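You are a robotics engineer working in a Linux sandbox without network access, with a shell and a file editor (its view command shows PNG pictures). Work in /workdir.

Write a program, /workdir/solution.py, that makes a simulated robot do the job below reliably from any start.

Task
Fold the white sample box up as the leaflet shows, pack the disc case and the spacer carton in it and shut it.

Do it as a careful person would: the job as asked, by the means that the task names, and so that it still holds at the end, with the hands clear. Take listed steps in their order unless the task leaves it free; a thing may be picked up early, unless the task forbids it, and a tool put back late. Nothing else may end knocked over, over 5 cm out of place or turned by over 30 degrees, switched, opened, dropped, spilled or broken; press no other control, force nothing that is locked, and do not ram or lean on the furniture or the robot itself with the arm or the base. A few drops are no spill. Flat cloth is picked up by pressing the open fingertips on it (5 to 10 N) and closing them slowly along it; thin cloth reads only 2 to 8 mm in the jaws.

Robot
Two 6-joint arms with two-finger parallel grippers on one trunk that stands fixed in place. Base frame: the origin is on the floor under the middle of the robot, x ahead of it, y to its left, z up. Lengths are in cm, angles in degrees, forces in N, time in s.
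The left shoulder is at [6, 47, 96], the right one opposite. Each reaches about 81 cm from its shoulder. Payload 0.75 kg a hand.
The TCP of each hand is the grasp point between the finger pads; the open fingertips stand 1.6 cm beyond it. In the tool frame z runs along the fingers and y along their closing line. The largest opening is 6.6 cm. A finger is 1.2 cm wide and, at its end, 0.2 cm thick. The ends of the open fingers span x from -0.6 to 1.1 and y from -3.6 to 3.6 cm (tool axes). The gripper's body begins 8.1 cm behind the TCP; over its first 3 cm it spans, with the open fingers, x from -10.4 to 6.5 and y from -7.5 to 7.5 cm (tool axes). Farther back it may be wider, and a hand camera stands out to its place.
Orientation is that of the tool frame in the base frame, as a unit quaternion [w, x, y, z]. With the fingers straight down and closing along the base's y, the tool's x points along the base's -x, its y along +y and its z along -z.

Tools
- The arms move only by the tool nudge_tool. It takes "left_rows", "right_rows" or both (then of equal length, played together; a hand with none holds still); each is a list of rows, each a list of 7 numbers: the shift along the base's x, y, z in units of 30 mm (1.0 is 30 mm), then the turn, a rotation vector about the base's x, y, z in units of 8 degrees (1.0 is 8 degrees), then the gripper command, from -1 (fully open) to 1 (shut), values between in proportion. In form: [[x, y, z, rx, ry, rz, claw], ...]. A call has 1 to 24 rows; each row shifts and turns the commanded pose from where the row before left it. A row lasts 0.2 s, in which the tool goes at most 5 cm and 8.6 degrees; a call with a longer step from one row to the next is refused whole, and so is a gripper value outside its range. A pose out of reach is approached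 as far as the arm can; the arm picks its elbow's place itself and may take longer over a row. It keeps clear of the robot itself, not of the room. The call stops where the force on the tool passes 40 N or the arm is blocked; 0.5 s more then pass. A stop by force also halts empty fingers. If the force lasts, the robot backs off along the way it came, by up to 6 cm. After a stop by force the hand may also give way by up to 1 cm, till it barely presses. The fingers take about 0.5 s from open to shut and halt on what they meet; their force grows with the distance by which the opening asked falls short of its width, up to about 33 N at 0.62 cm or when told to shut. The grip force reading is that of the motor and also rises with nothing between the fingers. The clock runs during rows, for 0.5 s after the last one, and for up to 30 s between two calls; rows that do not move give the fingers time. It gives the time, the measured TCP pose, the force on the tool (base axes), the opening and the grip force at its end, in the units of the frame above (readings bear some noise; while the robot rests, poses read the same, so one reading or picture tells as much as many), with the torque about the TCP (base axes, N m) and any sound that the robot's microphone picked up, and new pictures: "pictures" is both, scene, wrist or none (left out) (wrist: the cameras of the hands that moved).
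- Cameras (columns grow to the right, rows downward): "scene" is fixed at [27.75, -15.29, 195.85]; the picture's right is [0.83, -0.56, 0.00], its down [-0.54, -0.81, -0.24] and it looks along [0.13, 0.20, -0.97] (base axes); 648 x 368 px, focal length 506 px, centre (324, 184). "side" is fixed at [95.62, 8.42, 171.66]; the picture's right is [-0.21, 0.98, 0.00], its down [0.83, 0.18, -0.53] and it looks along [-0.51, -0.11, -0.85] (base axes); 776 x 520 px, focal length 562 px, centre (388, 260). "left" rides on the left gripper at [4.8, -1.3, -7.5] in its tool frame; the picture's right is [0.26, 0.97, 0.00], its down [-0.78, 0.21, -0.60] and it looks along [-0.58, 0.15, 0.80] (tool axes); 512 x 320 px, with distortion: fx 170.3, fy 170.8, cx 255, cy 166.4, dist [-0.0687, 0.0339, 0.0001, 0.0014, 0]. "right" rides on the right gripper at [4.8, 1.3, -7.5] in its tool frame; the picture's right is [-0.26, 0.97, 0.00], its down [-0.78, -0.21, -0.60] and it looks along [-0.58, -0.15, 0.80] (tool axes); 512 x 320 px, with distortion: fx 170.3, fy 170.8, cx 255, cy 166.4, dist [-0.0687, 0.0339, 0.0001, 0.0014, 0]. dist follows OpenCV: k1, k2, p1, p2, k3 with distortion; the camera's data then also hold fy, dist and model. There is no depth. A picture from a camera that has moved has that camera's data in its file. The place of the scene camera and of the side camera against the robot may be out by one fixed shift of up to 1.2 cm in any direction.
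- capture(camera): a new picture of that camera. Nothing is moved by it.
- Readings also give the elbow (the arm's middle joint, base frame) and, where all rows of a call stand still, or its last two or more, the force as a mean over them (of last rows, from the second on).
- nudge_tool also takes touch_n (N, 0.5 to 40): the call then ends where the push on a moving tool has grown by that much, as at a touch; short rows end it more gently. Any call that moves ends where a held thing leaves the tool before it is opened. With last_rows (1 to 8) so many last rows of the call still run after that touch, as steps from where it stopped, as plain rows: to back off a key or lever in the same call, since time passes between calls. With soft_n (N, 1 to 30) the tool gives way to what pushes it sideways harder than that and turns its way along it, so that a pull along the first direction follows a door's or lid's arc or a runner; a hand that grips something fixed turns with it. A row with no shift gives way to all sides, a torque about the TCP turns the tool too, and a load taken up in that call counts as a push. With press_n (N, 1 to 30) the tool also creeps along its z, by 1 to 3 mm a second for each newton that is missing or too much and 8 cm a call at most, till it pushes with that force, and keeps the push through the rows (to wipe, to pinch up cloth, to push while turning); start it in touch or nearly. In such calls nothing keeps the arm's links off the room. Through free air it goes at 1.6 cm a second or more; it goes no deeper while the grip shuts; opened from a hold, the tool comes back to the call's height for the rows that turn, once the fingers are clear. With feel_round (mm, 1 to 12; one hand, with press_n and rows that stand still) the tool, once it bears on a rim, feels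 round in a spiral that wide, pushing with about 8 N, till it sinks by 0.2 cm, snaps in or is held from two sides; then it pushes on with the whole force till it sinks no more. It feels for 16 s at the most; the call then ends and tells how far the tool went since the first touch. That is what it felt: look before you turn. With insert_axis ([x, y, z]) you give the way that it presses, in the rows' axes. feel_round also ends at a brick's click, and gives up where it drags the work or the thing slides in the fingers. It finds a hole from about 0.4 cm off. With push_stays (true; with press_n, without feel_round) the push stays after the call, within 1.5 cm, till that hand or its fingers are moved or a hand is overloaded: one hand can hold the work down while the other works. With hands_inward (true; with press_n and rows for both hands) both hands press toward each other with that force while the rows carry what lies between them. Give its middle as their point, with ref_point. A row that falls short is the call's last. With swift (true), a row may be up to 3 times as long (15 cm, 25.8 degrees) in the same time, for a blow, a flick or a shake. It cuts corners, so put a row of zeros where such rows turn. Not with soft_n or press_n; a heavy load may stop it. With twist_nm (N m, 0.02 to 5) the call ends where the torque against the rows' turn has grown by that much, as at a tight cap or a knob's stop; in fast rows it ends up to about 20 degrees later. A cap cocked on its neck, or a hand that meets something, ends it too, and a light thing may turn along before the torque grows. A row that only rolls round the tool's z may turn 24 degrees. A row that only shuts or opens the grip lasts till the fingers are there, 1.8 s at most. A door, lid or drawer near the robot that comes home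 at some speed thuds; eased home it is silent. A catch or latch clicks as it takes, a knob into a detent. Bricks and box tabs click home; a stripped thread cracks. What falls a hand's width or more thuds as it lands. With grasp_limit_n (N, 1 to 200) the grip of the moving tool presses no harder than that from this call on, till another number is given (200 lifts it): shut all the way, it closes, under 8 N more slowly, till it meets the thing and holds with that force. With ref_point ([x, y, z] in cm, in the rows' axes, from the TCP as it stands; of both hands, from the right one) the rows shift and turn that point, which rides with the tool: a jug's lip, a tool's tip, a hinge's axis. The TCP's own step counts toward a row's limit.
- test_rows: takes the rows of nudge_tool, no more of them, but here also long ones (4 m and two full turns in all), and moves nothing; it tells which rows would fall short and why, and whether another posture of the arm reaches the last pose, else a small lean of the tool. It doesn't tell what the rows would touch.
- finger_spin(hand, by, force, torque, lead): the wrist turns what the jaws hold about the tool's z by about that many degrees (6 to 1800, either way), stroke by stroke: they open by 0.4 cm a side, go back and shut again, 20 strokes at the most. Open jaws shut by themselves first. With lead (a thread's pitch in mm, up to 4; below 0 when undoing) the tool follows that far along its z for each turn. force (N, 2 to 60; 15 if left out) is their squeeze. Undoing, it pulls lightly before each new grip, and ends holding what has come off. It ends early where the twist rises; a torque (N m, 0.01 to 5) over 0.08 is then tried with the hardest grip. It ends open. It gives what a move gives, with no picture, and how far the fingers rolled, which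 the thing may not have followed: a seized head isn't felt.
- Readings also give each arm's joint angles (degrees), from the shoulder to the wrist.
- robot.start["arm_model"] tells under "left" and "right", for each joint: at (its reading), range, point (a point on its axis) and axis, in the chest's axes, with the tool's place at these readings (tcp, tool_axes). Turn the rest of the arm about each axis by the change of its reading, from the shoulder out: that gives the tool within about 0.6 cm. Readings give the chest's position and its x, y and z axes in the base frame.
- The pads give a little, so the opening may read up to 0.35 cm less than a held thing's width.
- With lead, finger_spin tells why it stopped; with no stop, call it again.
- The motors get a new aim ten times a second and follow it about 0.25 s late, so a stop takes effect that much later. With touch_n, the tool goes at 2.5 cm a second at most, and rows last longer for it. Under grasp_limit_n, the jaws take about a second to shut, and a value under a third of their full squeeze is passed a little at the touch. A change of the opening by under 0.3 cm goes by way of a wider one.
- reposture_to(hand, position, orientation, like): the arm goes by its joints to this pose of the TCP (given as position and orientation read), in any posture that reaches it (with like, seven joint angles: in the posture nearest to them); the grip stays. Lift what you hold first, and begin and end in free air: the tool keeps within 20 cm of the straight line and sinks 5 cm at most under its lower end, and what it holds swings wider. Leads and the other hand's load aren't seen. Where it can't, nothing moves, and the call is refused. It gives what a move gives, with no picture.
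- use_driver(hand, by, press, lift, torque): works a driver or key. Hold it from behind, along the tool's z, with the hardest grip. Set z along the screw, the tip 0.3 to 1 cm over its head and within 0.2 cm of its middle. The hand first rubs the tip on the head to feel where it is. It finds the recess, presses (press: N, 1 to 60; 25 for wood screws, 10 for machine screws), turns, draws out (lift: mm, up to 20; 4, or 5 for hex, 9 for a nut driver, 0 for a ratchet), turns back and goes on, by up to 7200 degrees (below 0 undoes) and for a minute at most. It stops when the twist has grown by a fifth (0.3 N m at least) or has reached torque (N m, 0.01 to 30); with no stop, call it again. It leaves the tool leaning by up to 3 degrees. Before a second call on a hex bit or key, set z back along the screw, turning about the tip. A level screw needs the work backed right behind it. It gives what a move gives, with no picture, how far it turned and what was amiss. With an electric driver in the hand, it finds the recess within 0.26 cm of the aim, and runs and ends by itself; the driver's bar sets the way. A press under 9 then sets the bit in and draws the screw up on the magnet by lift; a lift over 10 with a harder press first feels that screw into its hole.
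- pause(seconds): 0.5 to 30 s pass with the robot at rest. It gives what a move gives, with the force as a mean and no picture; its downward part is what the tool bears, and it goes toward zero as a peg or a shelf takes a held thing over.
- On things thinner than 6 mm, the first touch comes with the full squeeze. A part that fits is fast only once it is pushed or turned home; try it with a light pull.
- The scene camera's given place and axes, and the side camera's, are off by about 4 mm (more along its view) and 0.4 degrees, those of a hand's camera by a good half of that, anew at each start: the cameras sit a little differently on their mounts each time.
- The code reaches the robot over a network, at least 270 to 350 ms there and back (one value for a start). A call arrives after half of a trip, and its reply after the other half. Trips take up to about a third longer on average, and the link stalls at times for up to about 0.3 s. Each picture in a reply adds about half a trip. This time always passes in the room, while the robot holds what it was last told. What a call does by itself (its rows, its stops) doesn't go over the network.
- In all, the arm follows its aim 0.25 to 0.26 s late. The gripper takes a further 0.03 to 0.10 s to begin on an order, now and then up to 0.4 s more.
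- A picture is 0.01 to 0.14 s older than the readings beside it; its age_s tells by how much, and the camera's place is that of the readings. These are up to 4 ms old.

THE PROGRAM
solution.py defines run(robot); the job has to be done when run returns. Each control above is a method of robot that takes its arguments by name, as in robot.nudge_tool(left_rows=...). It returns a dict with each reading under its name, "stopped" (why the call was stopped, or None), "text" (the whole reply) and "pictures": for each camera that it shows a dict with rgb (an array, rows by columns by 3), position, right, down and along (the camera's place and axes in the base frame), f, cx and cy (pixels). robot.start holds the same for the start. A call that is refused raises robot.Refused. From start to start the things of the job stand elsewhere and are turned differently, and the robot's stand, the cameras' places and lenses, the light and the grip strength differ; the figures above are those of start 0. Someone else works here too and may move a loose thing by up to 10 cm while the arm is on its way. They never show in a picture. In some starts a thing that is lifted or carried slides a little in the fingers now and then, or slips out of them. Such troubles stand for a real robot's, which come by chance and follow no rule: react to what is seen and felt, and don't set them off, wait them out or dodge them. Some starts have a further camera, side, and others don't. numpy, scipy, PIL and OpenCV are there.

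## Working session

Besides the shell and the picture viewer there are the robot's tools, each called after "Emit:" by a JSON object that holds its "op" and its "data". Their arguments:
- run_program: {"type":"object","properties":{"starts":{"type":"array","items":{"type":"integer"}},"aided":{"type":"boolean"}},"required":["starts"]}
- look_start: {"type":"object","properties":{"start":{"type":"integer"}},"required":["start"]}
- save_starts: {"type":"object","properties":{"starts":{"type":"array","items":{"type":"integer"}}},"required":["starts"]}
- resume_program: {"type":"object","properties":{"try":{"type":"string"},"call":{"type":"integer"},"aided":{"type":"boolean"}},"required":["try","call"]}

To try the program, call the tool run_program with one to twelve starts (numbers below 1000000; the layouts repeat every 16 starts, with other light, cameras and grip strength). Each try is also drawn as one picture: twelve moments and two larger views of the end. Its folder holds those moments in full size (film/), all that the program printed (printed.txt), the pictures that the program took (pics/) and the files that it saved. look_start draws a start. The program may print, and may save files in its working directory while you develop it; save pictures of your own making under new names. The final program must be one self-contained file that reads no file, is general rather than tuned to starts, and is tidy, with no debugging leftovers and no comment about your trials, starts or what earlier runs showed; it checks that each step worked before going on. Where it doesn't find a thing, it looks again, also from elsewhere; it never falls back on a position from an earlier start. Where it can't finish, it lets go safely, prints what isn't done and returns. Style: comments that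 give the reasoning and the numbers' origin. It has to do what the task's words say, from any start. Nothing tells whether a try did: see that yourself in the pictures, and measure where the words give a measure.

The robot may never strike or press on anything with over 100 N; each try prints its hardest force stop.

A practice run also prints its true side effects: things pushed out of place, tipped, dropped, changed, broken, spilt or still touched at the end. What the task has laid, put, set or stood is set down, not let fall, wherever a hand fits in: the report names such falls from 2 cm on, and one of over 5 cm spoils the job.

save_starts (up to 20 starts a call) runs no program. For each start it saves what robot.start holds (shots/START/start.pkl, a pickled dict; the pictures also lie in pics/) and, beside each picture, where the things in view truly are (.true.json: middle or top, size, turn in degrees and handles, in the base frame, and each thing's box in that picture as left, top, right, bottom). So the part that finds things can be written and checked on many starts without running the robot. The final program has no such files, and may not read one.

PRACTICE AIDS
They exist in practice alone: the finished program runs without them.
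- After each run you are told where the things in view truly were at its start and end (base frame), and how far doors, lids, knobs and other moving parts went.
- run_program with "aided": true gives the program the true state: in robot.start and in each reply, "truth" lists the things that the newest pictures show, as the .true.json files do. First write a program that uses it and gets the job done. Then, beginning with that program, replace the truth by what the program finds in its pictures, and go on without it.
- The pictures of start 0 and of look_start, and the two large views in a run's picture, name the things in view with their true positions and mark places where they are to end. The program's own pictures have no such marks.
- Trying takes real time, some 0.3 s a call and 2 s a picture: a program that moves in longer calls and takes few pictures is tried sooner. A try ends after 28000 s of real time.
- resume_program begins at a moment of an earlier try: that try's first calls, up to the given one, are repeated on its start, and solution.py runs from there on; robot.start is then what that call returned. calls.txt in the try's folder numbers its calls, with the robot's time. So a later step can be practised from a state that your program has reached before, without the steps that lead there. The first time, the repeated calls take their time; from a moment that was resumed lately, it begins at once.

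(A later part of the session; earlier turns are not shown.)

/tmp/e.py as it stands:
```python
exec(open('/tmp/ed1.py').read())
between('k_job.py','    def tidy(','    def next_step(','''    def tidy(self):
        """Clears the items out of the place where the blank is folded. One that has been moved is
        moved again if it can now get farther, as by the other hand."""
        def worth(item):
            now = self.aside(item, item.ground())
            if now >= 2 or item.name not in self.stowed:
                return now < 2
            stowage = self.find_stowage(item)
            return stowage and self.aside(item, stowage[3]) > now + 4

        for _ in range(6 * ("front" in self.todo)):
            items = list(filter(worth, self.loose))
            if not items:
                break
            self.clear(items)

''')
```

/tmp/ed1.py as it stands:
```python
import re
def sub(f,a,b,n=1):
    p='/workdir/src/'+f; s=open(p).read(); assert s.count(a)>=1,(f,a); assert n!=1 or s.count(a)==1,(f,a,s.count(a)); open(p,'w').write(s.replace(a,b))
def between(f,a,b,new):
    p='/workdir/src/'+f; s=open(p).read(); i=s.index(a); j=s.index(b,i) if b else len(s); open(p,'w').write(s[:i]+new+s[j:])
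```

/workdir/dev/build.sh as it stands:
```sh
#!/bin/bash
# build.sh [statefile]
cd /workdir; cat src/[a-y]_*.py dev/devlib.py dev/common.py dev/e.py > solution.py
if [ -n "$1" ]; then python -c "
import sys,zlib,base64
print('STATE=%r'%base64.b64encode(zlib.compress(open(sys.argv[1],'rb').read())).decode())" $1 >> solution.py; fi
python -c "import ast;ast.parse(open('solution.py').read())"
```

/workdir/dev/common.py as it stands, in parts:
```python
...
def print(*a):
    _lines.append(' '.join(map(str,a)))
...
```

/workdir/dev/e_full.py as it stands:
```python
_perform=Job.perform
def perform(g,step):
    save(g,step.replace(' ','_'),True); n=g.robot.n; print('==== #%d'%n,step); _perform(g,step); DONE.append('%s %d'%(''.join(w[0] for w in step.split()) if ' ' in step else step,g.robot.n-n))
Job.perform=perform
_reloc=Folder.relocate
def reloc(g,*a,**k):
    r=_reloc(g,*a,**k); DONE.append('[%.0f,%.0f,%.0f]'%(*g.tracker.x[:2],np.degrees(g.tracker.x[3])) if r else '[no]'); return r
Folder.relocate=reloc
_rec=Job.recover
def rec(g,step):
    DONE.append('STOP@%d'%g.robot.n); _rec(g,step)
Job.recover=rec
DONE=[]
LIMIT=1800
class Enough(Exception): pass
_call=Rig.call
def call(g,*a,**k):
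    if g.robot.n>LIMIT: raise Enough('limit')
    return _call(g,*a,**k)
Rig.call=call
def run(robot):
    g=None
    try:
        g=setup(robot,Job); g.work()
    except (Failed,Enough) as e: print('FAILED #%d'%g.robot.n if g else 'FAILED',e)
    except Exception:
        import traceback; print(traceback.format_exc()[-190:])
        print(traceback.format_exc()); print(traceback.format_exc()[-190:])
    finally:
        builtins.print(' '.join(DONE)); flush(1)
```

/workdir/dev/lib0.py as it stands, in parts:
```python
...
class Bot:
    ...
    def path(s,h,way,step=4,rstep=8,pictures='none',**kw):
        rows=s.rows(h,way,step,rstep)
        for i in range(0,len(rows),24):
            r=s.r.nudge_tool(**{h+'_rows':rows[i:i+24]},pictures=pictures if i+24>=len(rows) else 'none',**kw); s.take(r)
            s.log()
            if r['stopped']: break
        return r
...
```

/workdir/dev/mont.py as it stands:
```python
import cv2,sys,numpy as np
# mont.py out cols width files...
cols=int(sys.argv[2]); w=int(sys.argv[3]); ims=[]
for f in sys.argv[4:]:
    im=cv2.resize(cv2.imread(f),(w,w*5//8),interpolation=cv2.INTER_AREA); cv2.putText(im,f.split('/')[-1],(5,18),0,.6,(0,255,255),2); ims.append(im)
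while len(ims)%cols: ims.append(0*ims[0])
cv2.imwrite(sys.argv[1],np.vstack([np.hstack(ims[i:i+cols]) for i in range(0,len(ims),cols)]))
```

```bash
cd /workdir; sed -n 175,469p src/i_fold.py; ls runs/102_start210/pics | grep png | tail -110 | head -50 | tr '\n' ' '; ls runs/102_start210/film
```

```text
        def pose(tilt, gap=wide, lift=0.0):
            return straddle(flap, settings, inset, tilt, gap, lift + higher)[:2]

        self.approach(hand, *pose(tilt, wide, 1.5 + depth * np.sin(np.radians(angle))), wide)
        self.sight(hand, *pose(tilt, wide, 0.8))
        higher = self.plant(hand, *pose(tilt), PRESS if flat else 22)
        # The hand has to move in step with the jaws, or they drag the planted tip.
        if flat:
            tilt = self.level(hand, flap, pose, tilt)
            self.go(hand, (*pose(tilt, span), span - 1.5), (), (), (), (), grasp_limit_n=5)
            self.note("shut", hand, span)
            peak, tilt = self.pry(hand, PANELS[flap][2], pose, tilt, span, press, grip)
        else:
            self.go(hand, *((*pose(tilt, gap), gap) for gap in np.arange(span - 0.7, wide - 0.3, 0.4)[::-1]), (),
                    grasp_limit_n=7)
            self.note("shut", hand, span)
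            tilt = self.roll_up(hand, PANELS[flap][2], pose, tilt)
            peak = tilt + np.degrees(np.arccos(np.clip((arm.gap - inset * np.cos(np.radians(tilt))) / depth, 0, 1))) - 8
        # The flap is let go while the box is still held down, lest its spring push the box away.
        arm.opening, arm.twist = arm.gap, np.zeros(3)
        self.go(hand, (*pose(tilt, arm.gap), None, -9 * EZ), (*pose(tilt, OPEN), OPEN), (None, None, None, 0 * EZ), pose(tilt, OPEN, 1), step=0.4)
        self.go(hand, pose(0, OPEN, 5.5))
        rest = max(angle, 0.625 * peak - 9 * (1 + 0.5 * (flap == "inner")))
        self.measure(hand, {flap: (rest, 8 if flat else 12)}, 1.0 if peak > 90 else 0.4)

    def pry(self, hand, out, pose, tilt, span, press, grip):
        """On a flat flap only friction carries the edge and holds the planted tip. It is scarcest at
        14 to 17 degrees, where the crease begins to yield, so there the hand presses as hard as the
        force stop allows, leans against the edge, and keeps its soft wrist from twisting under the
        one-sided load. What little set a slipped stroke leaves lets the next one get the fingertip
        under the edge. Returns the angle to which the flap has come, and the hand's tilt."""
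        arm, B = self.arms[hand], self.tracker.box()[0]
        gap, peak, force, yaw = min(span, arm.gap + 0.1), 0, PRESS, 0
        if gap > span - 0.7:
            self.go(hand, pose(tilt + 1, gap))
            for end in np.r_[tilt + np.r_[2.5, 6:20:2], 24, 32, 40]:
                force = np.clip(force + 0.6 * ((press if end < 20 else 22) - arm.force[2]), 18, 34)
                yaw += 0.3 * arm.torque[2]
                arm.twist = B @ (force * gap / 2 * cross(out, EZ) + yaw * EZ)
                self.go(hand, *((*pose(t, gap * (1 - 0.05 * (t / 33) ** 2)), None, -force * EZ - 3 * out)
                                for t in np.linspace(tilt, end, 4)[1:]), grasp_limit_n=grip)
                tilt = end
                self.note("tilt", hand, tilt)
                if self.reply[hand + "_grip_force"] < 3:
                    break
                peak = 1.2 * tilt
        return peak, tilt

    def roll_up(self, hand, out, pose, tilt, press=22, grip=10, top=40):
        """The edge of a flap that stands ajar slides up the finger once it meets it steeply enough.
        So the jaws shut on as long as they can, and the hand rolls on whenever they stall, up to
        the tilt top. It leans against the edge, so that the table's friction carries what the
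        planted tip cannot; under a harder grip that tip would slip all the same."""
        arm, force = self.arms[hand], press
        self.go(hand, (*pose(tilt, arm.gap), None, -force * EZ - 5 * out))
        while tilt < top - 2:
            gap = arm.gap
            force = np.clip(force + 0.6 * (press - arm.force[2]), 12, 30)
            load = -force * EZ - 5 * out * (gap > 3)
            arm.twist = self.tracker.box()[0] @ (force * gap / 2 * cross(out, EZ))
            if gap < arm.opening + 0.25 and gap > 1.8:
                end = max(1.2, gap - 1.2)
                self.go(hand, *((*pose(tilt, g + 0.3), g, load) for g in ((gap + end) / 2, end)), (), (), grasp_limit_n=grip)
            else:
                tilts = np.linspace(tilt, top if gap < 1.8 else min(top, tilt + 9), 12 if gap < 1.8 else 5)[1:]
                self.go(hand, *((*pose(t, gap), max(1.2, gap - 0.9), load) for t in tilts), grasp_limit_n=grip)
                tilt = tilts[-1]
            self.note("roll", hand, tilt)
        return tilt

    def overbend(self, hand, flap, settings, peak, seconds=8):
        """Plants one fingertip as far inside the hinge as the jaws allow, and with the other one
        presses the standing flap down toward it. The lever is two thirds of that inset, which
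        keeps the hand's tilt under 42 degrees."""
        depth, angle, (_, hinge, out, _) = edge_of(flap)[0], self.bent(flap), PANELS[flap]
        double = flap == "inner"        # its two hinges act like one between them, above the board
        shift, rise, higher = 0.35 * double, 0.35 * double, 0.0
        M, t = fold(self.tracker.angles())[flap]
        overhang = (M @ (hinge + depth * out - CARD / 2 * EZ) + t - hinge) @ out
        inset = min(5.0 if double else 5.6, OPEN - 0.55 - overhang - shift)       # the outer finger passes the edge by 0.55 cm
        lever, inward = 0.67 * inset - CARD / 2 - rise, -out
        if inset < depth - 0.3:         # the flap's edge would meet the planted finger
            peak = min(peak, 157)

        def pose(tilt, gap, lift=0.0):
            return straddle(flap, settings, inset + shift, tilt, gap, lift + higher)

        self.approach(hand, *pose(3, OPEN, 6.2))
        self.go(hand, pose(3, OPEN, 0.7))
        higher = self.plant(hand, *pose(3, OPEN)[:2], 18)
        way = []
        for theta in np.radians(np.arange(peak, angle, -6)[::-1]):
            side = CARD / 2 + rise
            x, z = inset + lever * np.cos(theta) + side * np.sin(theta), rise + lever * np.sin(theta) - side * np.cos(theta) - CARD / 2
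            help_ = 2 * np.sin(theta) * np.clip((np.degrees(theta) - angle) / 40, 0, 1)
            way.append((*pose(np.degrees(np.arctan2(z, x)), np.hypot(x, z)), help_ * inward - 18 * EZ))
        self.go(hand, *way, (), step=1, grasp_limit_n=200)
        self.note("over", hand, peak)
        self.call("pause", seconds=seconds)
        self.note("held", hand, peak)
        self.go(hand, *((*point[:3], -10 * EZ) for point in way[::-2]), (None, None, None, 0 * EZ), step=1)
        self.go(hand, pose(20, 6.2, 1), pose(3, OPEN, 3), pose(3, OPEN, 6.2), (pose(3, OPEN, 6.5)[0] + 3 * inward,))
        # A side that is laid right over swings its ears outward, as they meet the blank.
        ears = {ear: (np.interp(peak, (140, 165), (0, -35)), 10) for ear in EARS if PANELS[ear][0] == flap}
        self.measure(hand, {flap: (max(angle, 0.625 * peak - 9 * (1 + double)), 6), **ears}, 1.0)

    def crease(self, flap, goal, within=4):
        """Bends a flap that lies flat until it stays at the angle goal."""
        extra = 0
        for attempt in range(20):
            angle = self.set[flap] = self.bent(flap)
            if angle > goal - within:
                return
            if self.clearance(marks(self.tracker.placed())[0], 0) < 0:      # the strokes have made it creep up to something
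                self.relocate(flap)
            (hand, settings), = self.choose(flap)
            try:
                if angle < 50:
                    self.stroke(hand, flap, settings, *NIPS[attempt % len(NIPS)])
                else:
                    self.overbend(hand, flap, settings, min(178, peak_for(goal) + 8 + 12 * (flap == "inner") + extra))
                    extra += min(4, goal - self.bent(flap))
            except Stopped:
                self.withdraw(hand, OPEN)
                self.go(hand, straddle(flap, settings, 1, 0, OPEN, 6.2))
                self.measure(hand, {flap: (angle + 10, 15)}, 1.5)
            if self.bent(flap) < angle + 2:     # the fingertip holds at some places and postures, and not at others
                role = self.roles[flap][0]
                role.cost += [0.6 * (along == settings[0]) + 0.2 * (flip == settings[2]) for along, _, flip in role.settings]
        raise Failed("the %s would not stay folded" % flap)

    def hold(self, hand, p, R, gap):
        """Presses the blank to the table with both fingertips."""
        self.approach(hand, p + HOVER * EZ, R, gap)
        self.go(hand, (p + 0.7 * EZ,))
        self.go(hand, (p,), (None, None, None, -14 * EZ), step=0.4)

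    def let_go(self, hand):
        self.go(hand, (None, None, None, 0 * EZ), (self.local(hand)[0] + HOVER * EZ,))

    def push(self, hand, poses, limit=6.0):
        """Follows poses against a resistance. The arm gives way by up to a centimetre for 3 N, so
        the force that it is missing is added as it goes, up to limit."""
        arm = self.arms[hand]
        for pose in poses:
            J = arm.fk(arm.q)[2][:3]
            miss = (arm.target()[0] - arm.pose()[0]) * [1, 1, 0]
            load = arm.load + 0.7 * np.linalg.solve(J / STIFFNESS @ J.T, miss)
            self.move(hand, (*self.world(*pose)[:3], load * min(1, limit / (np.linalg.norm(load) + 1e-9))), step=1)
            self.note("push", hand, np.linalg.norm(arm.load))

    def fold_ear(self, ear):
        """One hand pinches the side and presses it down while the other one pushes the ear round.
        An ear short of 80 degrees blocks its wall; a front ear past 90 is in the inner wall's way."""
        (hand, R), (holder, settings) = self.choose(ear)
        goal = 89 if "front" in ear else 91
        side, peak = PANELS[ear][0], peak_for(goal) + 6
        held = HELD if "front" in self.todo else 90     # the locked front wall keeps the sides upright
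        if self.in_way(hand, holder, pinch_pose(settings, self.tracker.angles())):
            self.park(hand)
        self.pinch(holder, settings)
        self.go(holder, pinch_pose(settings, {side: held}), (None, None, None, -12 * EZ), step=0.3)
        self.tracker.expect(side, held, 3)
        for _ in range(3):
            angle = self.tracker.angles()[ear]
            angle = -62 if angle < 20 else angle - 25
            self.approach(hand, *ear_pose(ear, R, held, angle, 3.5))
            self.go(hand, *(ear_pose(ear, R, held, a) for a in np.arange(angle, 135, 12)))
            self.push(hand, [ear_pose(ear, R, held, peak)] * 3, 3)
            self.go(hand, *((*ear_pose(ear, R, held, a), 0 * EZ) for a in np.arange(peak, 62, -15)), ear_pose(ear, R, held, 65, 4))
            self.measure(hand, {ear: (goal, 7), side: (held, 3)}, 0.2)
            if self.tracker.angles()[ear] > goal - 7:
                break
            peak = min(165, peak + goal - self.tracker.angles()[ear])
        else:
            raise Failed("the %s would not stay folded" % ear)
        self.unpinch(holder, settings)

    def in_way(self, hand, holder, spot):
        arm = self.arms[holder]
        q = arm.ik(*self.world(*spot)[:2])[0] - arm.error
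        return between(self.arms[hand].balls(self.arms[hand].q), arm.balls(q)) < 9

    def brace(self, step):
        """Chooses both hands for a step and has the second one hold the floor down."""
        (hand, settings), (holder, spot), *rest = self.choose(step)
        if not self.arms[holder].load.any() or np.linalg.norm(self.local(holder)[0] - spot[0]) > 1 or np.trace(self.local(holder)[1].T @ spot[1]) < 2.9:
            for each in HANDS:
                if self.arms[each].load.any():
                    self.let_go(each)
            if self.in_way(hand, holder, spot):
                self.park(hand)
            self.hold(holder, *spot)
        return hand, settings, *rest

    def overlook(self):
        """Takes a hand to where its camera has the whole box in view."""
        (hand, pose), = self.choose("view")
        self.travel(hand, *self.world(*pose)[:2], OPEN)
        return hand

    def check(self, least):
        """Has flaps folded anew that have been knocked back to less than these angles."""
        self.measure(self.overlook(), {flap: (self.tracker.angles()[flap], 4) for flap in least}, 0.3)
        low = [flap for flap, angle in least.items() if self.tracker.angles()[flap] < angle]
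        if low:
            self.redo(low, "the %s has been knocked back" % low[0])

    def raise_front(self):
        """Lifts the front wall by the inner wall, so that it stays ajar and a fingertip gets under it."""
        self.check(dict.fromkeys(EARS[2:], 78))
        hand, settings = self.brace("raise")
        angle = self.tracker.angles()["front"]
        self.approach(hand, *front_pinch(settings, angle, 4.5)[:2], 4)
        self.go(hand, (*front_pinch(settings, angle)[:2], 4), (None, None, 0), (), (), (), grasp_limit_n=20)
        self.note("pinched", hand, 0)
        self.go(hand, *(front_pinch(settings, a) for a in np.linspace(angle, 42, 8)), step=0.5)
        self.note("raised", hand, 50)
        self.call("pause", seconds=4)
        self.go(hand, *(front_pinch(settings, a) for a in (34, 26, 18)), (None, None, 4), (), (*front_pinch(settings, 18, 4.5)[:2], OPEN))
        self.measure(hand, {"front": (20, 5), "inner": (self.tracker.angles()["inner"] - 5, 5)}, 0.2)

    def see_front(self):
        rolled = self.tracker.angles()["top"], self.tracker.angles()["inner"]
        self.see_from_afar(FRONT, [(angle, *rolled) for angle in (0, 18, 35)] + [SPRUNG, WEDGED, LOCKED])

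    def redo(self, steps, reason):
        self.todo[:0] = steps
        raise Stopped(reason)

    def bear_down(self, hand):
        """Presses until over 30 N are read. Much more would risk the force stop, as the reading
        jumps by 3 N from one call to the next."""
        arm = self.arms[hand]
        load = max(26, -arm.load[2])
        for _ in range(4):
            self.go(hand, (None, None, None, -load * EZ), ())
            self.note("pressed", hand, load)
            if arm.force[2] > 30:
                break
            load += min(4, 0.7 * (33 - arm.force[2]))

    def lock_front(self):
        """Raises the front wall with the outer finger, then rolls the inner wall over the ears
        with the inner finger and squeezes its tabs into the slots."""
        angle = self.tracker.angles()["front"]
        if angle < 75:      # else its tabs may have clicked before something stopped the step
            self.clicks = 0
        if angle < 9:
            self.redo(["raise"], "the front wall has not stayed ajar")
        hand, settings, (helper, (top, R)) = self.brace("front")
        u, z = spoke(5.9, angle)
        self.approach(hand, *front_pose(settings, u + 1.2, z + HOVER, 32, OPEN))
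        self.go(hand, front_pose(settings, u + 1.2, max(z - 0.8, 0.5), 32, OPEN))
        self.settle(hand)
        self.note("beside", hand, 0)
        self.go(hand, *(front_lift(settings, a) for a in np.arange(angle - 5, 70, 6)), step=0.7, grasp_limit_n=25)
        self.note("lift", hand, 70)
        self.push(hand, [front_lift(settings, a) for a in (76, 82, 84, 84)], 4)
        self.push(hand, [front_roll(settings, a) for a in (70, 85, 100, 110, 120, 130, 140, 150, 160, 170, 180)], 4)
        self.go(hand, (None, None, 0), (), (), ())
        self.note("squeezed", hand, 0)
        for hinge, angle in (("front", 90), ("top", 55), ("inner", 124)):
            self.tracker.expect(hinge, angle, 1)
        self.let_go(helper)
        self.approach(helper, top + 3.5 * EZ, R, 0)
        self.go(helper, (top + 0.8 * EZ,))
        self.go(helper, (top,))
        # The inner wall only slides down while the jaws ease off. A light press brings its tabs
        # to the floor, the squeeze then draws them over the slots, and a hard press snaps them in.
        for _ in range(3):
            self.go(helper, (None, None, None, -15 * EZ), (), step=0.3)
            self.go(hand, *EASE)
            self.note("open", hand, 1.35)
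            self.arms[hand].goal = self.arms[hand].q.copy()
            self.go(hand, (front_roll(settings, 180)[0], None, 1.35), (None, None, 0), (), (), (), grasp_limit_n=200)
            self.note("squeezed", hand, 0)
            if self.arms[hand].gap > 0.92:      # the tabs drag on the floor too hard for the grip
                self.go(helper, (None, None, None, -5 * EZ), (), ())
            self.bear_down(helper)
            self.go(hand, *EASE)
            self.note("open", hand, 1.35)
            if self.clicks:
                break
        self.go(hand, (None, None, 0), (), (), ())      # once more, for the second tab
        self.bear_down(helper)
        self.go(hand, *EASE)
        self.let_go(helper)
        p, R, _ = front_roll(settings, 180)
        self.go(hand, (p, R, None, 0 * EZ), (p, R, 2.6), (), (p + 6 * EZ,), (None, None, OPEN))
        self.see(hand, FRONT, [SPRUNG, LOCKED])
        if not self.clicks or self.tracker.angles()["front"] < 75:
            raise Stopped("the front wall has not locked")
        for hinge in FRONT + SIDES + EARS[2:]:
            self.tracker.expect(hinge, 90, 0.7)
483_right.png 488_left.png 493_right.png 494_scene.png 496_right.png 497_scene.png 503_right.png 506_scene.png 512_left.png 521_right.png 522_scene.png 526_right.png 527_scene.png 533_right.png 535_right.png 536_scene.png 541_right.png 542_scene.png 548_right.png 552_right.png 553_scene.png 555_right.png 556_scene.png 562_right.png 565_scene.png 566_left.png 570_scene.png 571_scene.png 572_scene.png 573_scene.png 577_left.png 583_right.png 584_scene.png 590_right.png 595_right.png 596_scene.png 602_right.png 605_scene.png 613_right.png 614_scene.png 619_right.png 620_scene.png 637_right.png 643_right.png 644_scene.png 647_right.png 648_scene.png 653_right.png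 654_scene.png 670_right.png 00_0s.png
01_2345s.png
02_2606s.png
03_2698s.png
04_2755s.png
05_2799s.png
06_2838s.png
07_2869s.png
08_2898s.png
09_2914s.png
10_2932s.png
11_2956s.png
```

```bash
cd /workdir; sed -n 1,80p src/e_rig.py; sed -n 1,176p src/b_arm.py | sed -n 75,176p
```

```text
# ---------------------------------------------------------------- moving

class Rig:
    """Both arms, the cameras and the tracker."""

    def __init__(self, robot):
        self.robot = robot
        self.arms = {hand: Arm(hand, robot.start) for hand in HANDS}
        self.tracker = Tracker(self.arms)
        self.reply = robot.start
        self.clicks = 0

    def call(self, control, **arguments):
        self.reply = reply = getattr(self.robot, control)(**arguments)
        self.clicks += sum(line.count("click") for line in reply["text"].splitlines() if line.startswith("heard"))
        for hand, arm in self.arms.items():
            arm.read(reply)
            self.tracker.age(hand)
            if reply["stopped"]:
                arm.knows = "nothing"

    def resend(self, hand):
        """Gives a hand its aim anew. Rows are relative, and a stop puts the aims of both hands
        back to where the hands then are, which is known only to about a centimetre."""
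        arm = self.arms[hand]
        p, R = arm.aim[:2]
        x, y, z, w = Rotation.from_matrix(R).as_quat().tolist()
        try:
            self.call("reposture_to", hand=hand, position=(p - R @ TIP).tolist(), orientation=[w, x, y, z],
                      like=np.insert(np.degrees(arm.q), 2, 0).tolist())
            arm.knows = "aim" if not self.reply["stopped"] else "nothing"
        except self.robot.Refused:      # too near the other arm; rows can still lead away from there
            if arm.knows == "nothing":
                arm.aim, arm.knows = arm.fk(arm.q)[:2], "roughly"

    def aims(self, hand, way, step=2.0):
        """Aims along waypoints (place, axes, opening, load); None keeps a value as it is."""
        arm, aims = self.arms[hand], []
        for point in way:
            now = (*arm.target(), arm.opening, arm.load)
            p, R, opening, load = (b if a is None else a for a, b in zip([*point] + [None] * 4, now))
            spin = rotvec(R @ now[1].T)
            n = int(max(np.linalg.norm(p - now[0]) / step, np.degrees(np.linalg.norm(spin)) / min(7, 3.5 * step))) + 1
            for s in np.arange(1, n + 1) / n:
                q, _, spare = arm.ik(now[0] + s * (p - now[0]), turn(s * spin) @ now[1])
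                q = arm.goal + (q - arm.error - arm.goal + np.pi) % (2 * np.pi) - np.pi
                if spare < 0:
                    raise Stopped("a pose is out of the %s arm's reach" % hand)
                aims.append(arm.lead_to(q, now[2] + s * (opening - now[2]), now[3] + s * (load - now[3])))
        return aims + arm.lead_to_rest()

    def play(self, hand, aims, **options):
        """Sends aims as rows. Fingers that fold a flap touch and leave it as if they had lost a
        held thing; that stop is passed over unless the hand is carrying something."""
        arm = self.arms[hand]
        while aims:
            for each in HANDS * 3:      # a resend can itself be stopped, which undoes the other one
                if self.arms[each].knows != "aim":
                    self.resend(each)
            legs = [rows_between(*pair) for pair in zip([arm.aim] + aims, aims[:24])]
            ends = np.cumsum([len(leg) for leg in legs])
            n = np.searchsorted(ends, 24, "right")
            self.call("nudge_tool", **{hand + "_rows": sum(legs[:n], [])}, **options)
            stop = self.reply["stopped"]
            if stop:
                if len(arm.held) or "left the tool" not in stop:
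                    arm.stay()
                    raise Stopped(stop)
                row = re.search(r"row (\d+)", stop)
                n = np.clip(np.searchsorted(ends, int(row[1]) if row else 24) + 1, 1, n)
            if "out of reach" in self.reply["text"]:
                arm.knows = "nothing"
            arm.aim, aims = aims[n - 1], aims[n:]
            if len(arm.held) and not arm.grips():
                arm.stay()
                raise Stopped("the %s hand has lost what it held" % hand)

    def move(self, hand, *way, step=2.0, **options):
        self.play(hand, self.aims(hand, way, step), **options)
            p = p + R @ link
        return p, R, axes, points

    def fk(self, q):
        p, R, axes, points = self.links(q)
        return p, R, np.vstack([cross(axes, p - points).T, axes.T])

    def ik(self, p, R):
        """Joint angles for one pose or an array of them, elbow up and wrist pitched forward.

        Also the elbow's place, and by how much the arm could reach farther (below 0: too far).
        """
        x, y, z = np.moveaxis(p - R @ self.hand - self.shoulder, -1, 0)
        out, upper, slant = np.hypot(x, y), np.linalg.norm(self.upper), np.arctan2(self.upper[0], self.upper[2])
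        cosine = np.clip((out ** 2 + z ** 2 - upper ** 2 - self.forearm ** 2) / (2 * upper * self.forearm), -1, 1)
        waist, bend = np.arctan2(y, x), np.arccos(cosine)
        lift = np.arctan2(out, z) - np.arctan2(self.forearm * np.sin(bend), upper + self.forearm * cosine)

        def heading(pitch):
            return np.stack([np.cos(waist) * np.sin(pitch), np.sin(waist) * np.sin(pitch), np.cos(pitch)], -1)

        ahead, under = heading(lift + bend), heading(lift + bend + np.pi / 2)
        M = np.stack([under, cross(ahead, under), ahead], -2) @ R
        roll, spin = np.arctan2(M[..., 1, 2], M[..., 0, 2]), np.arctan2(M[..., 2, 1], -M[..., 2, 0])
        q = np.stack([waist * self.sense, lift - slant, bend + slant, roll * self.sense,
                      np.arccos(np.clip(M[..., 2, 2], -1, 1)), spin * self.sense], -1)
        return q, self.shoulder + upper * heading(lift), upper + self.forearm - np.hypot(out, z)

    def read(self, reply):
        """The joint readings are rounded to 0.1 degree (1 mm); the pose readings are finer."""
        w, x, y, z = reply[self.name + "_orientation"]
        R = Rotation.from_quat([x, y, z, w]).as_matrix()
        p = np.array(reply[self.name + "_position"]) + R @ TIP
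        q = np.radians(reply[self.name + "_joint angles"])[JOINTS]
        p1, R1, J = self.fk(q)
        weight = vec(1, 1, 1, 10, 10, 10)
        J = J * weight[:, None]
        self.q = q + np.linalg.solve(J.T @ J + np.eye(6), J.T @ (np.r_[p - p1, rotvec(R @ R1.T)] * weight))
        self.gap = reply[self.name + "_opening"]
        self.force, self.torque = np.array(reply[self.name + "_force"]), 100 * np.array(reply[self.name + "_moment"])

    def grips(self):
        return self.gap > self.opening + 0.3

    def pose(self):
        """Where the fingertips truly are, as far as is known."""
        return self.fk(self.q + self.error)[:2]

    def target(self):
        return self.fk(self.goal + self.error)[:2]

    def balls(self, q):
        p, R, _, points = self.links(q + self.error)
        return arm_balls(hand_balls(p, R, self.gap), points[..., 2, :])

    def slack(self, q):
        """Sag and friction of each joint, as the angle by which the aim has to lead.

        Fitted to free moves; the shoulder's share grows with the lever of the hand's weight.
        """
        p, R, axes, points = self.links(q)
        lever = cross(axes[1], p - 13.6 * R[:, 2] - points[1])[2] / 50
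        sag = vec(0, 0.47 + 1.73 * lever, -0.35, 0, 0, 0)
        friction = vec(0.12, 0.17 + 0.76 * abs(lever), 0.5, 0.25, 0.3, 0.25)
        return np.radians(sag), np.radians(friction)

    @staticmethod
    def sides(heading):
        return np.array([1 - heading, 1 + heading]) / 2

    def aim_for(self, q, load):
        sag, friction = self.slack(q)
        push = self.fk(q)[2].T @ np.r_[load, self.twist] / STIFFNESS
        return self.fk(q + sag + friction * self.heading + push + (self.trim * self.sides(self.heading)).sum(0))[:2]

    def learn(self):
        """After a move in free air: adjusts the feed-forward by what the arm has missed."""
        miss = self.goal - self.q
        self.trim = np.clip(self.trim + 0.7 * miss * self.sides(self.came) * np.abs(self.came), -0.02, 0.02)

    def lead_to(self, q, opening, load):
        """The aim (place, axes, opening) that brings the arm to rest at the readings q."""
        self.heading = np.clip(self.heading + (q - self.goal) / np.radians(0.08), -1, 1)
        self.goal, self.opening, self.load = q, opening, load
        return (*self.aim_for(q, load), opening)

    def lead_to_rest(self):
        """A joint whose aim stays at the edge of its friction creeps on by 1 mm a second. So
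        the aim waits one row for the arm to arrive and then returns to the middle."""
        wait = self.lead_to(self.goal, self.opening, self.load)
        self.came, self.heading = self.heading, np.zeros(6)
        return [wait, self.lead_to(self.goal, self.opening, self.load)]


def rows_between(before, aim):
    """The rows (mostly one) that lead from one aim to the next."""
    (p0, R0), (p1, R1, opening) = before[:2], aim
    shift = (p1 - R1 @ TIP) - (p0 - R0 @ TIP)
    spin = np.degrees(rotvec(R1 @ R0.T))
    n = int(max(np.linalg.norm(shift) / 4.9, np.linalg.norm(spin) / 8.5)) + 1
    claw = float(np.clip(1 - 2 * opening / OPEN, -1, 1))
    return [[*map(float, shift / 3 / n), *map(float, spin / 8 / n), claw]] * n
```

```bash
cd /workdir; cat > /tmp/pm.py <<'E'
import sys,glob,os,re
run=sys.argv[1]; a,b=float(sys.argv[2]),float(sys.argv[3])
caps=[l.split() for l in open(run+'/calls.txt') if 'capture' in l]
pics=sorted([p for p in glob.glob(run+'/pics/*.png') if not os.path.basename(p).startswith('000')],key=lambda p:int(os.path.basename(p).split('_')[0]))
print(len(caps),len(pics),file=sys.stderr)
sel=[(c,p) for c,p in zip(caps,pics) if a<=float(c[1])<=b]
print(' '.join('#%s@%s:%s'%(c[0],c[1],os.path.basename(p)[:-4]) for c,p in sel),file=sys.stderr)
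print(' '.join(p for c,p in sel))
E
python3 dev/mont.py /tmp/m.png 4 400 $(python3 /tmp/pm.py runs/102_start210 2380 2541)
```

```text
411 411
#1175@2381.0:1221_scene #1180@2400.3:1226_left #1185@2417.2:1231_left #1192@2430.5:1238_right #1193@2431.2:1239_scene #1199@2451.4:1246_right #1200@2452.5:1247_scene #1204@2463.5:1251_right #1207@2467.1:1254_right #1237@2520.9:1284_scene #1240@2531.0:1287_scene #1241@2539.4:1288_scene #1242@2540.1:1289_scene
```

View /tmp/m.png

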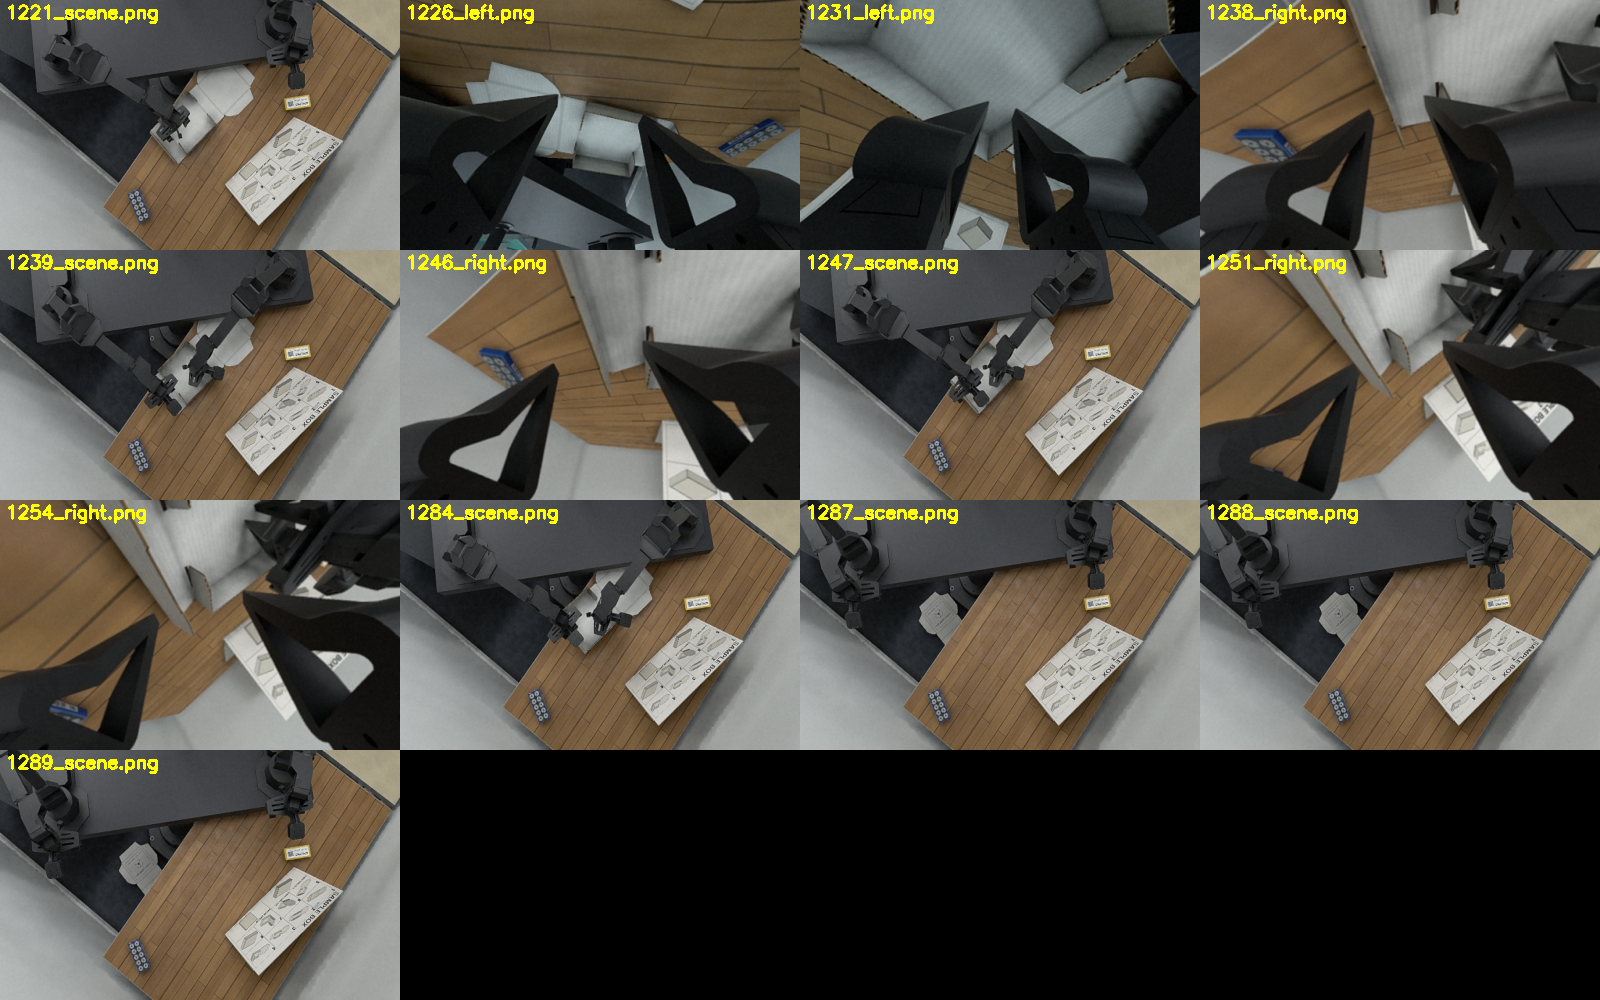

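```bash
cd /workdir; python3 - <<'E'
import cv2,numpy as np
ims=[cv2.resize(cv2.imread('runs/102_start210/pics/%s_scene.png'%n)[60:290,170:450],None,fx=2.8,fy=2.8,interpolation=cv2.INTER_CUBIC) for n in (1221,1284)]
cv2.imwrite('/tmp/a.png',np.hstack(ims))
E
python3 dev/mont.py /tmp/m.png 5 320 $(python3 /tmp/pm.py runs/102_start210 850 2380 2>/tmp/err | tr ' ' '\n' | awk 'NR%8==1'); tr ' ' '\n' < /tmp/err | tail -n +3 | awk 'NR%8==1' | tr '\n' ' '
```

```text
#403@853.5:447_left #430@916.8:474_scene #452@962.0:496_right #483@1021.4:527_scene #509@1064.6:553_scene #528@1104.1:572_scene #558@1164.5:602_right #600@1241.1:644_scene #636@1295.4:680_right #670@1347.2:714_scene #725@1444.8:769_scene #763@1503.0:807_right #799@1564.4:843_scene #871@1689.9:916_right #925@1788.4:971_scene #951@1850.8:997_right #989@1928.4:1035_right #1018@1997.0:1064_right #1047@2065.3:1093_right #1064@2105.4:1110_scene #1088@2156.2:1134_right #1121@2246.3:1167_left #1147@2305.5:1193_right #1174@2379.8:1220_right 
```

View /tmp/a.png

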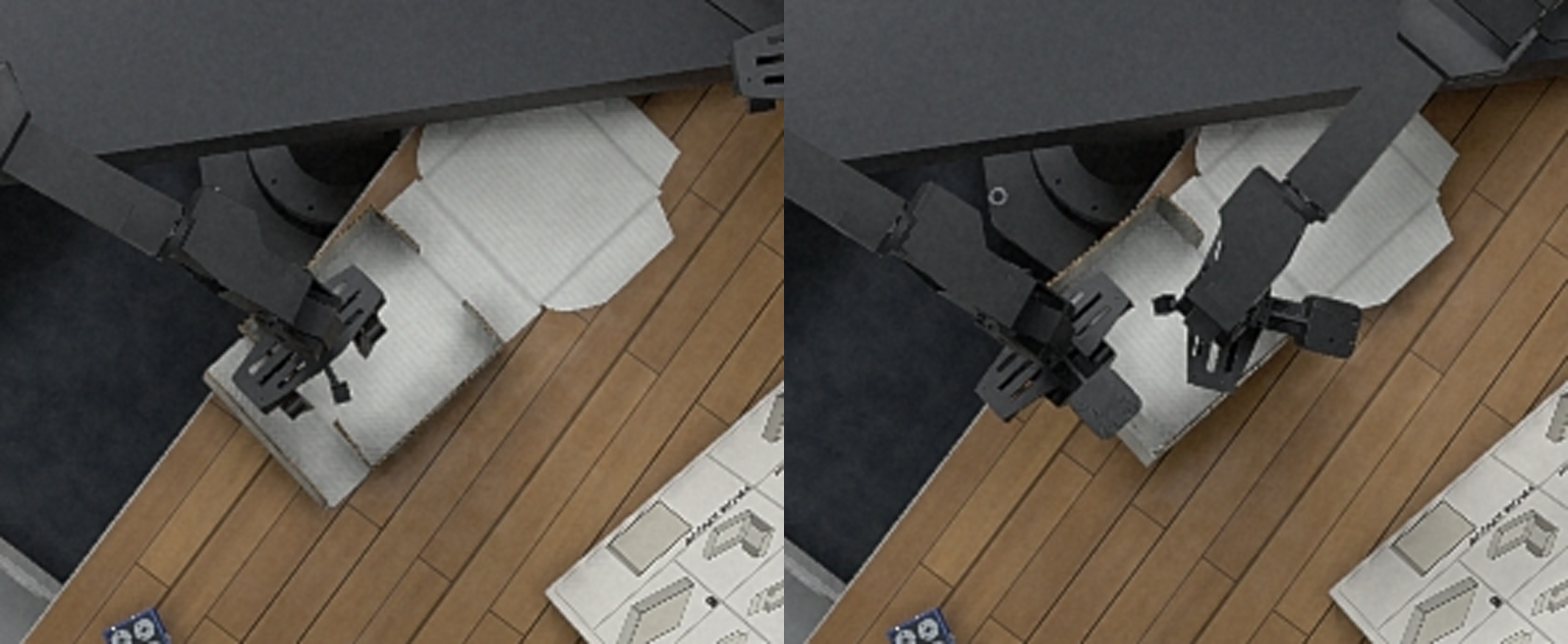

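View /tmp/m.png

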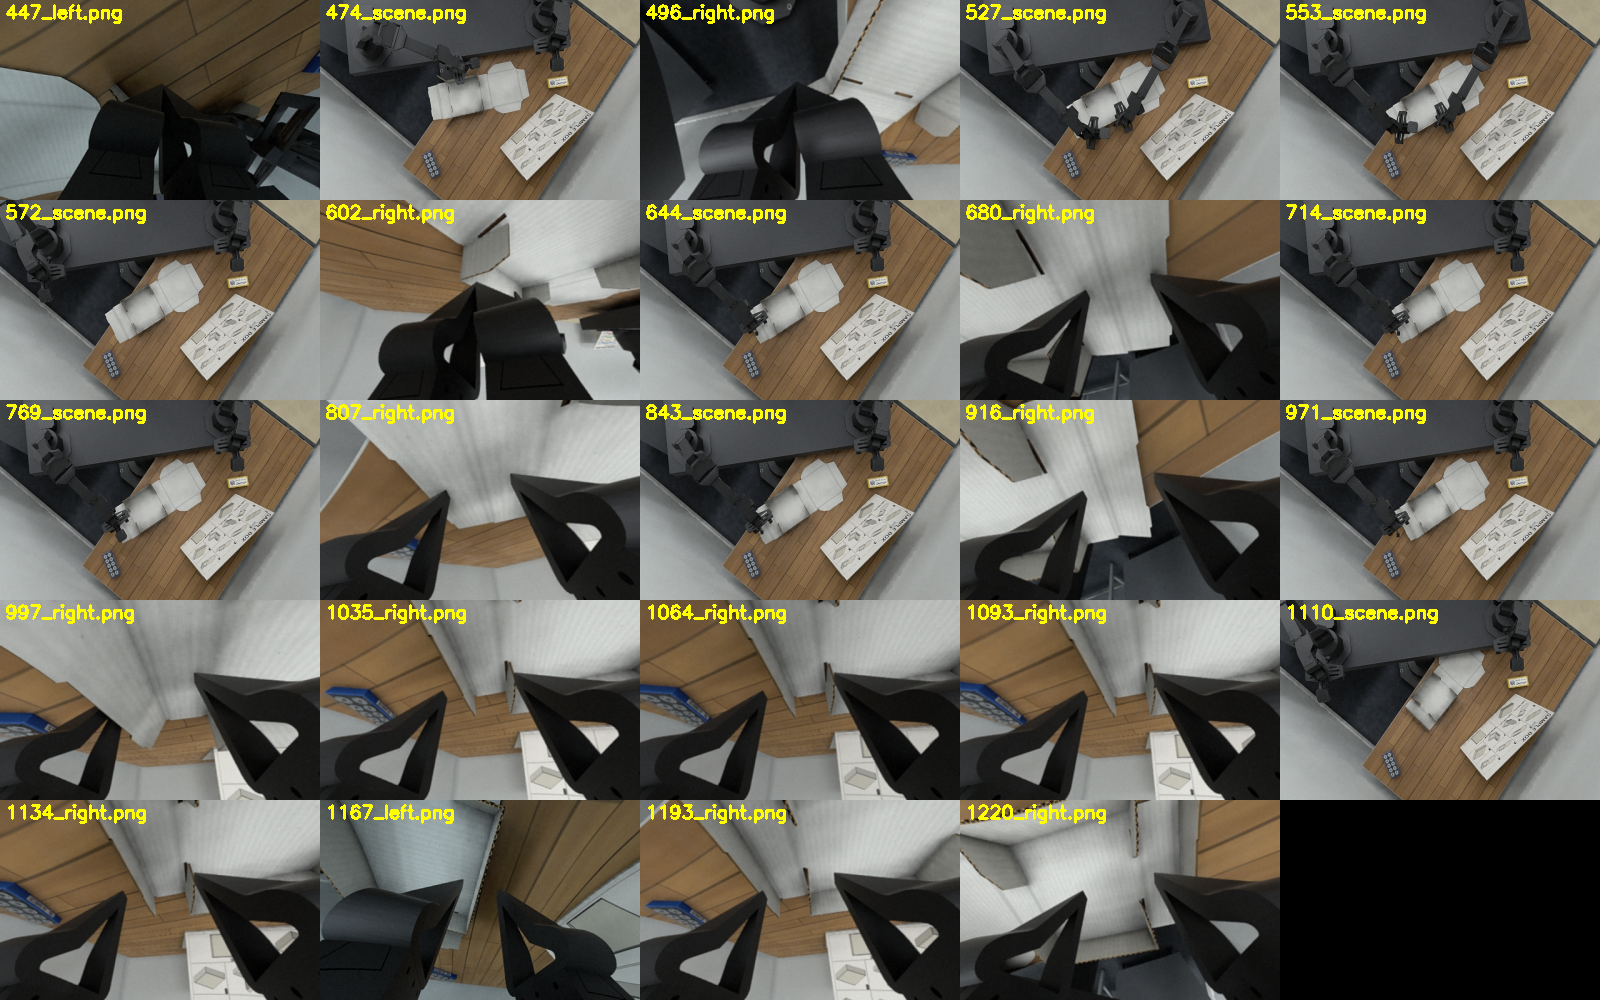

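```bash
cd /workdir; cp dev/e_full.py dev/e.py; dev/build.sh; python3 dev/mont.py /tmp/m.png 4 400 $(python3 /tmp/pm.py runs/102_start202 2150 2260); tail -32 runs/102_start202/calls.txt | tr '\n' ';'
```

```text
1050 2195.0 s nudge_tool;1051 2195.4 s capture;1052 2198.0 s nudge_tool;1053 2202.8 s reposture_to;1054 2204.6 s nudge_tool;1055 2206.1 s nudge_tool;1056 2207.6 s nudge_tool;1057 2209.2 s nudge_tool;1058 2209.5 s capture;1059 2210.8 s reposture_to;1060 2212.5 s nudge_tool;1061 2214.0 s nudge_tool;1062 2215.5 s nudge_tool;1063 2216.9 s nudge_tool;1064 2217.3 s capture;1065 2218.6 s reposture_to;1066 2220.0 s nudge_tool;1067 2221.5 s nudge_tool;1068 2223.0 s nudge_tool;1069 2224.6 s nudge_tool;1070 2225.7 s reposture_to;1071 2227.7 s nudge_tool;1072 2230.6 s nudge_tool;1073 2233.9 s nudge_tool;1074 2234.3 s capture;1075 2239.5 s nudge_tool;1076 2239.8 s capture;1077 2242.1 s capture;1078 2244.4 s capture;1079 2246.8 s capture;1080 2249.2 s capture;1081 2251.7 s capture;209 209
#1040@2179.6:1093_right #1041@2180.2:1094_scene #1045@2185.3:1098_right #1046@2185.9:1099_scene #1051@2195.4:1104_right #1058@2209.5:1111_right #1064@2217.3:1117_right #1074@2234.3:1127_scene #1076@2239.8:1129_scene #1077@2242.1:1130_scene #1078@2244.4:1131_scene #1079@2246.8:1132_scene #1080@2249.2:1133_scene #1081@2251.7:1134_scene
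```

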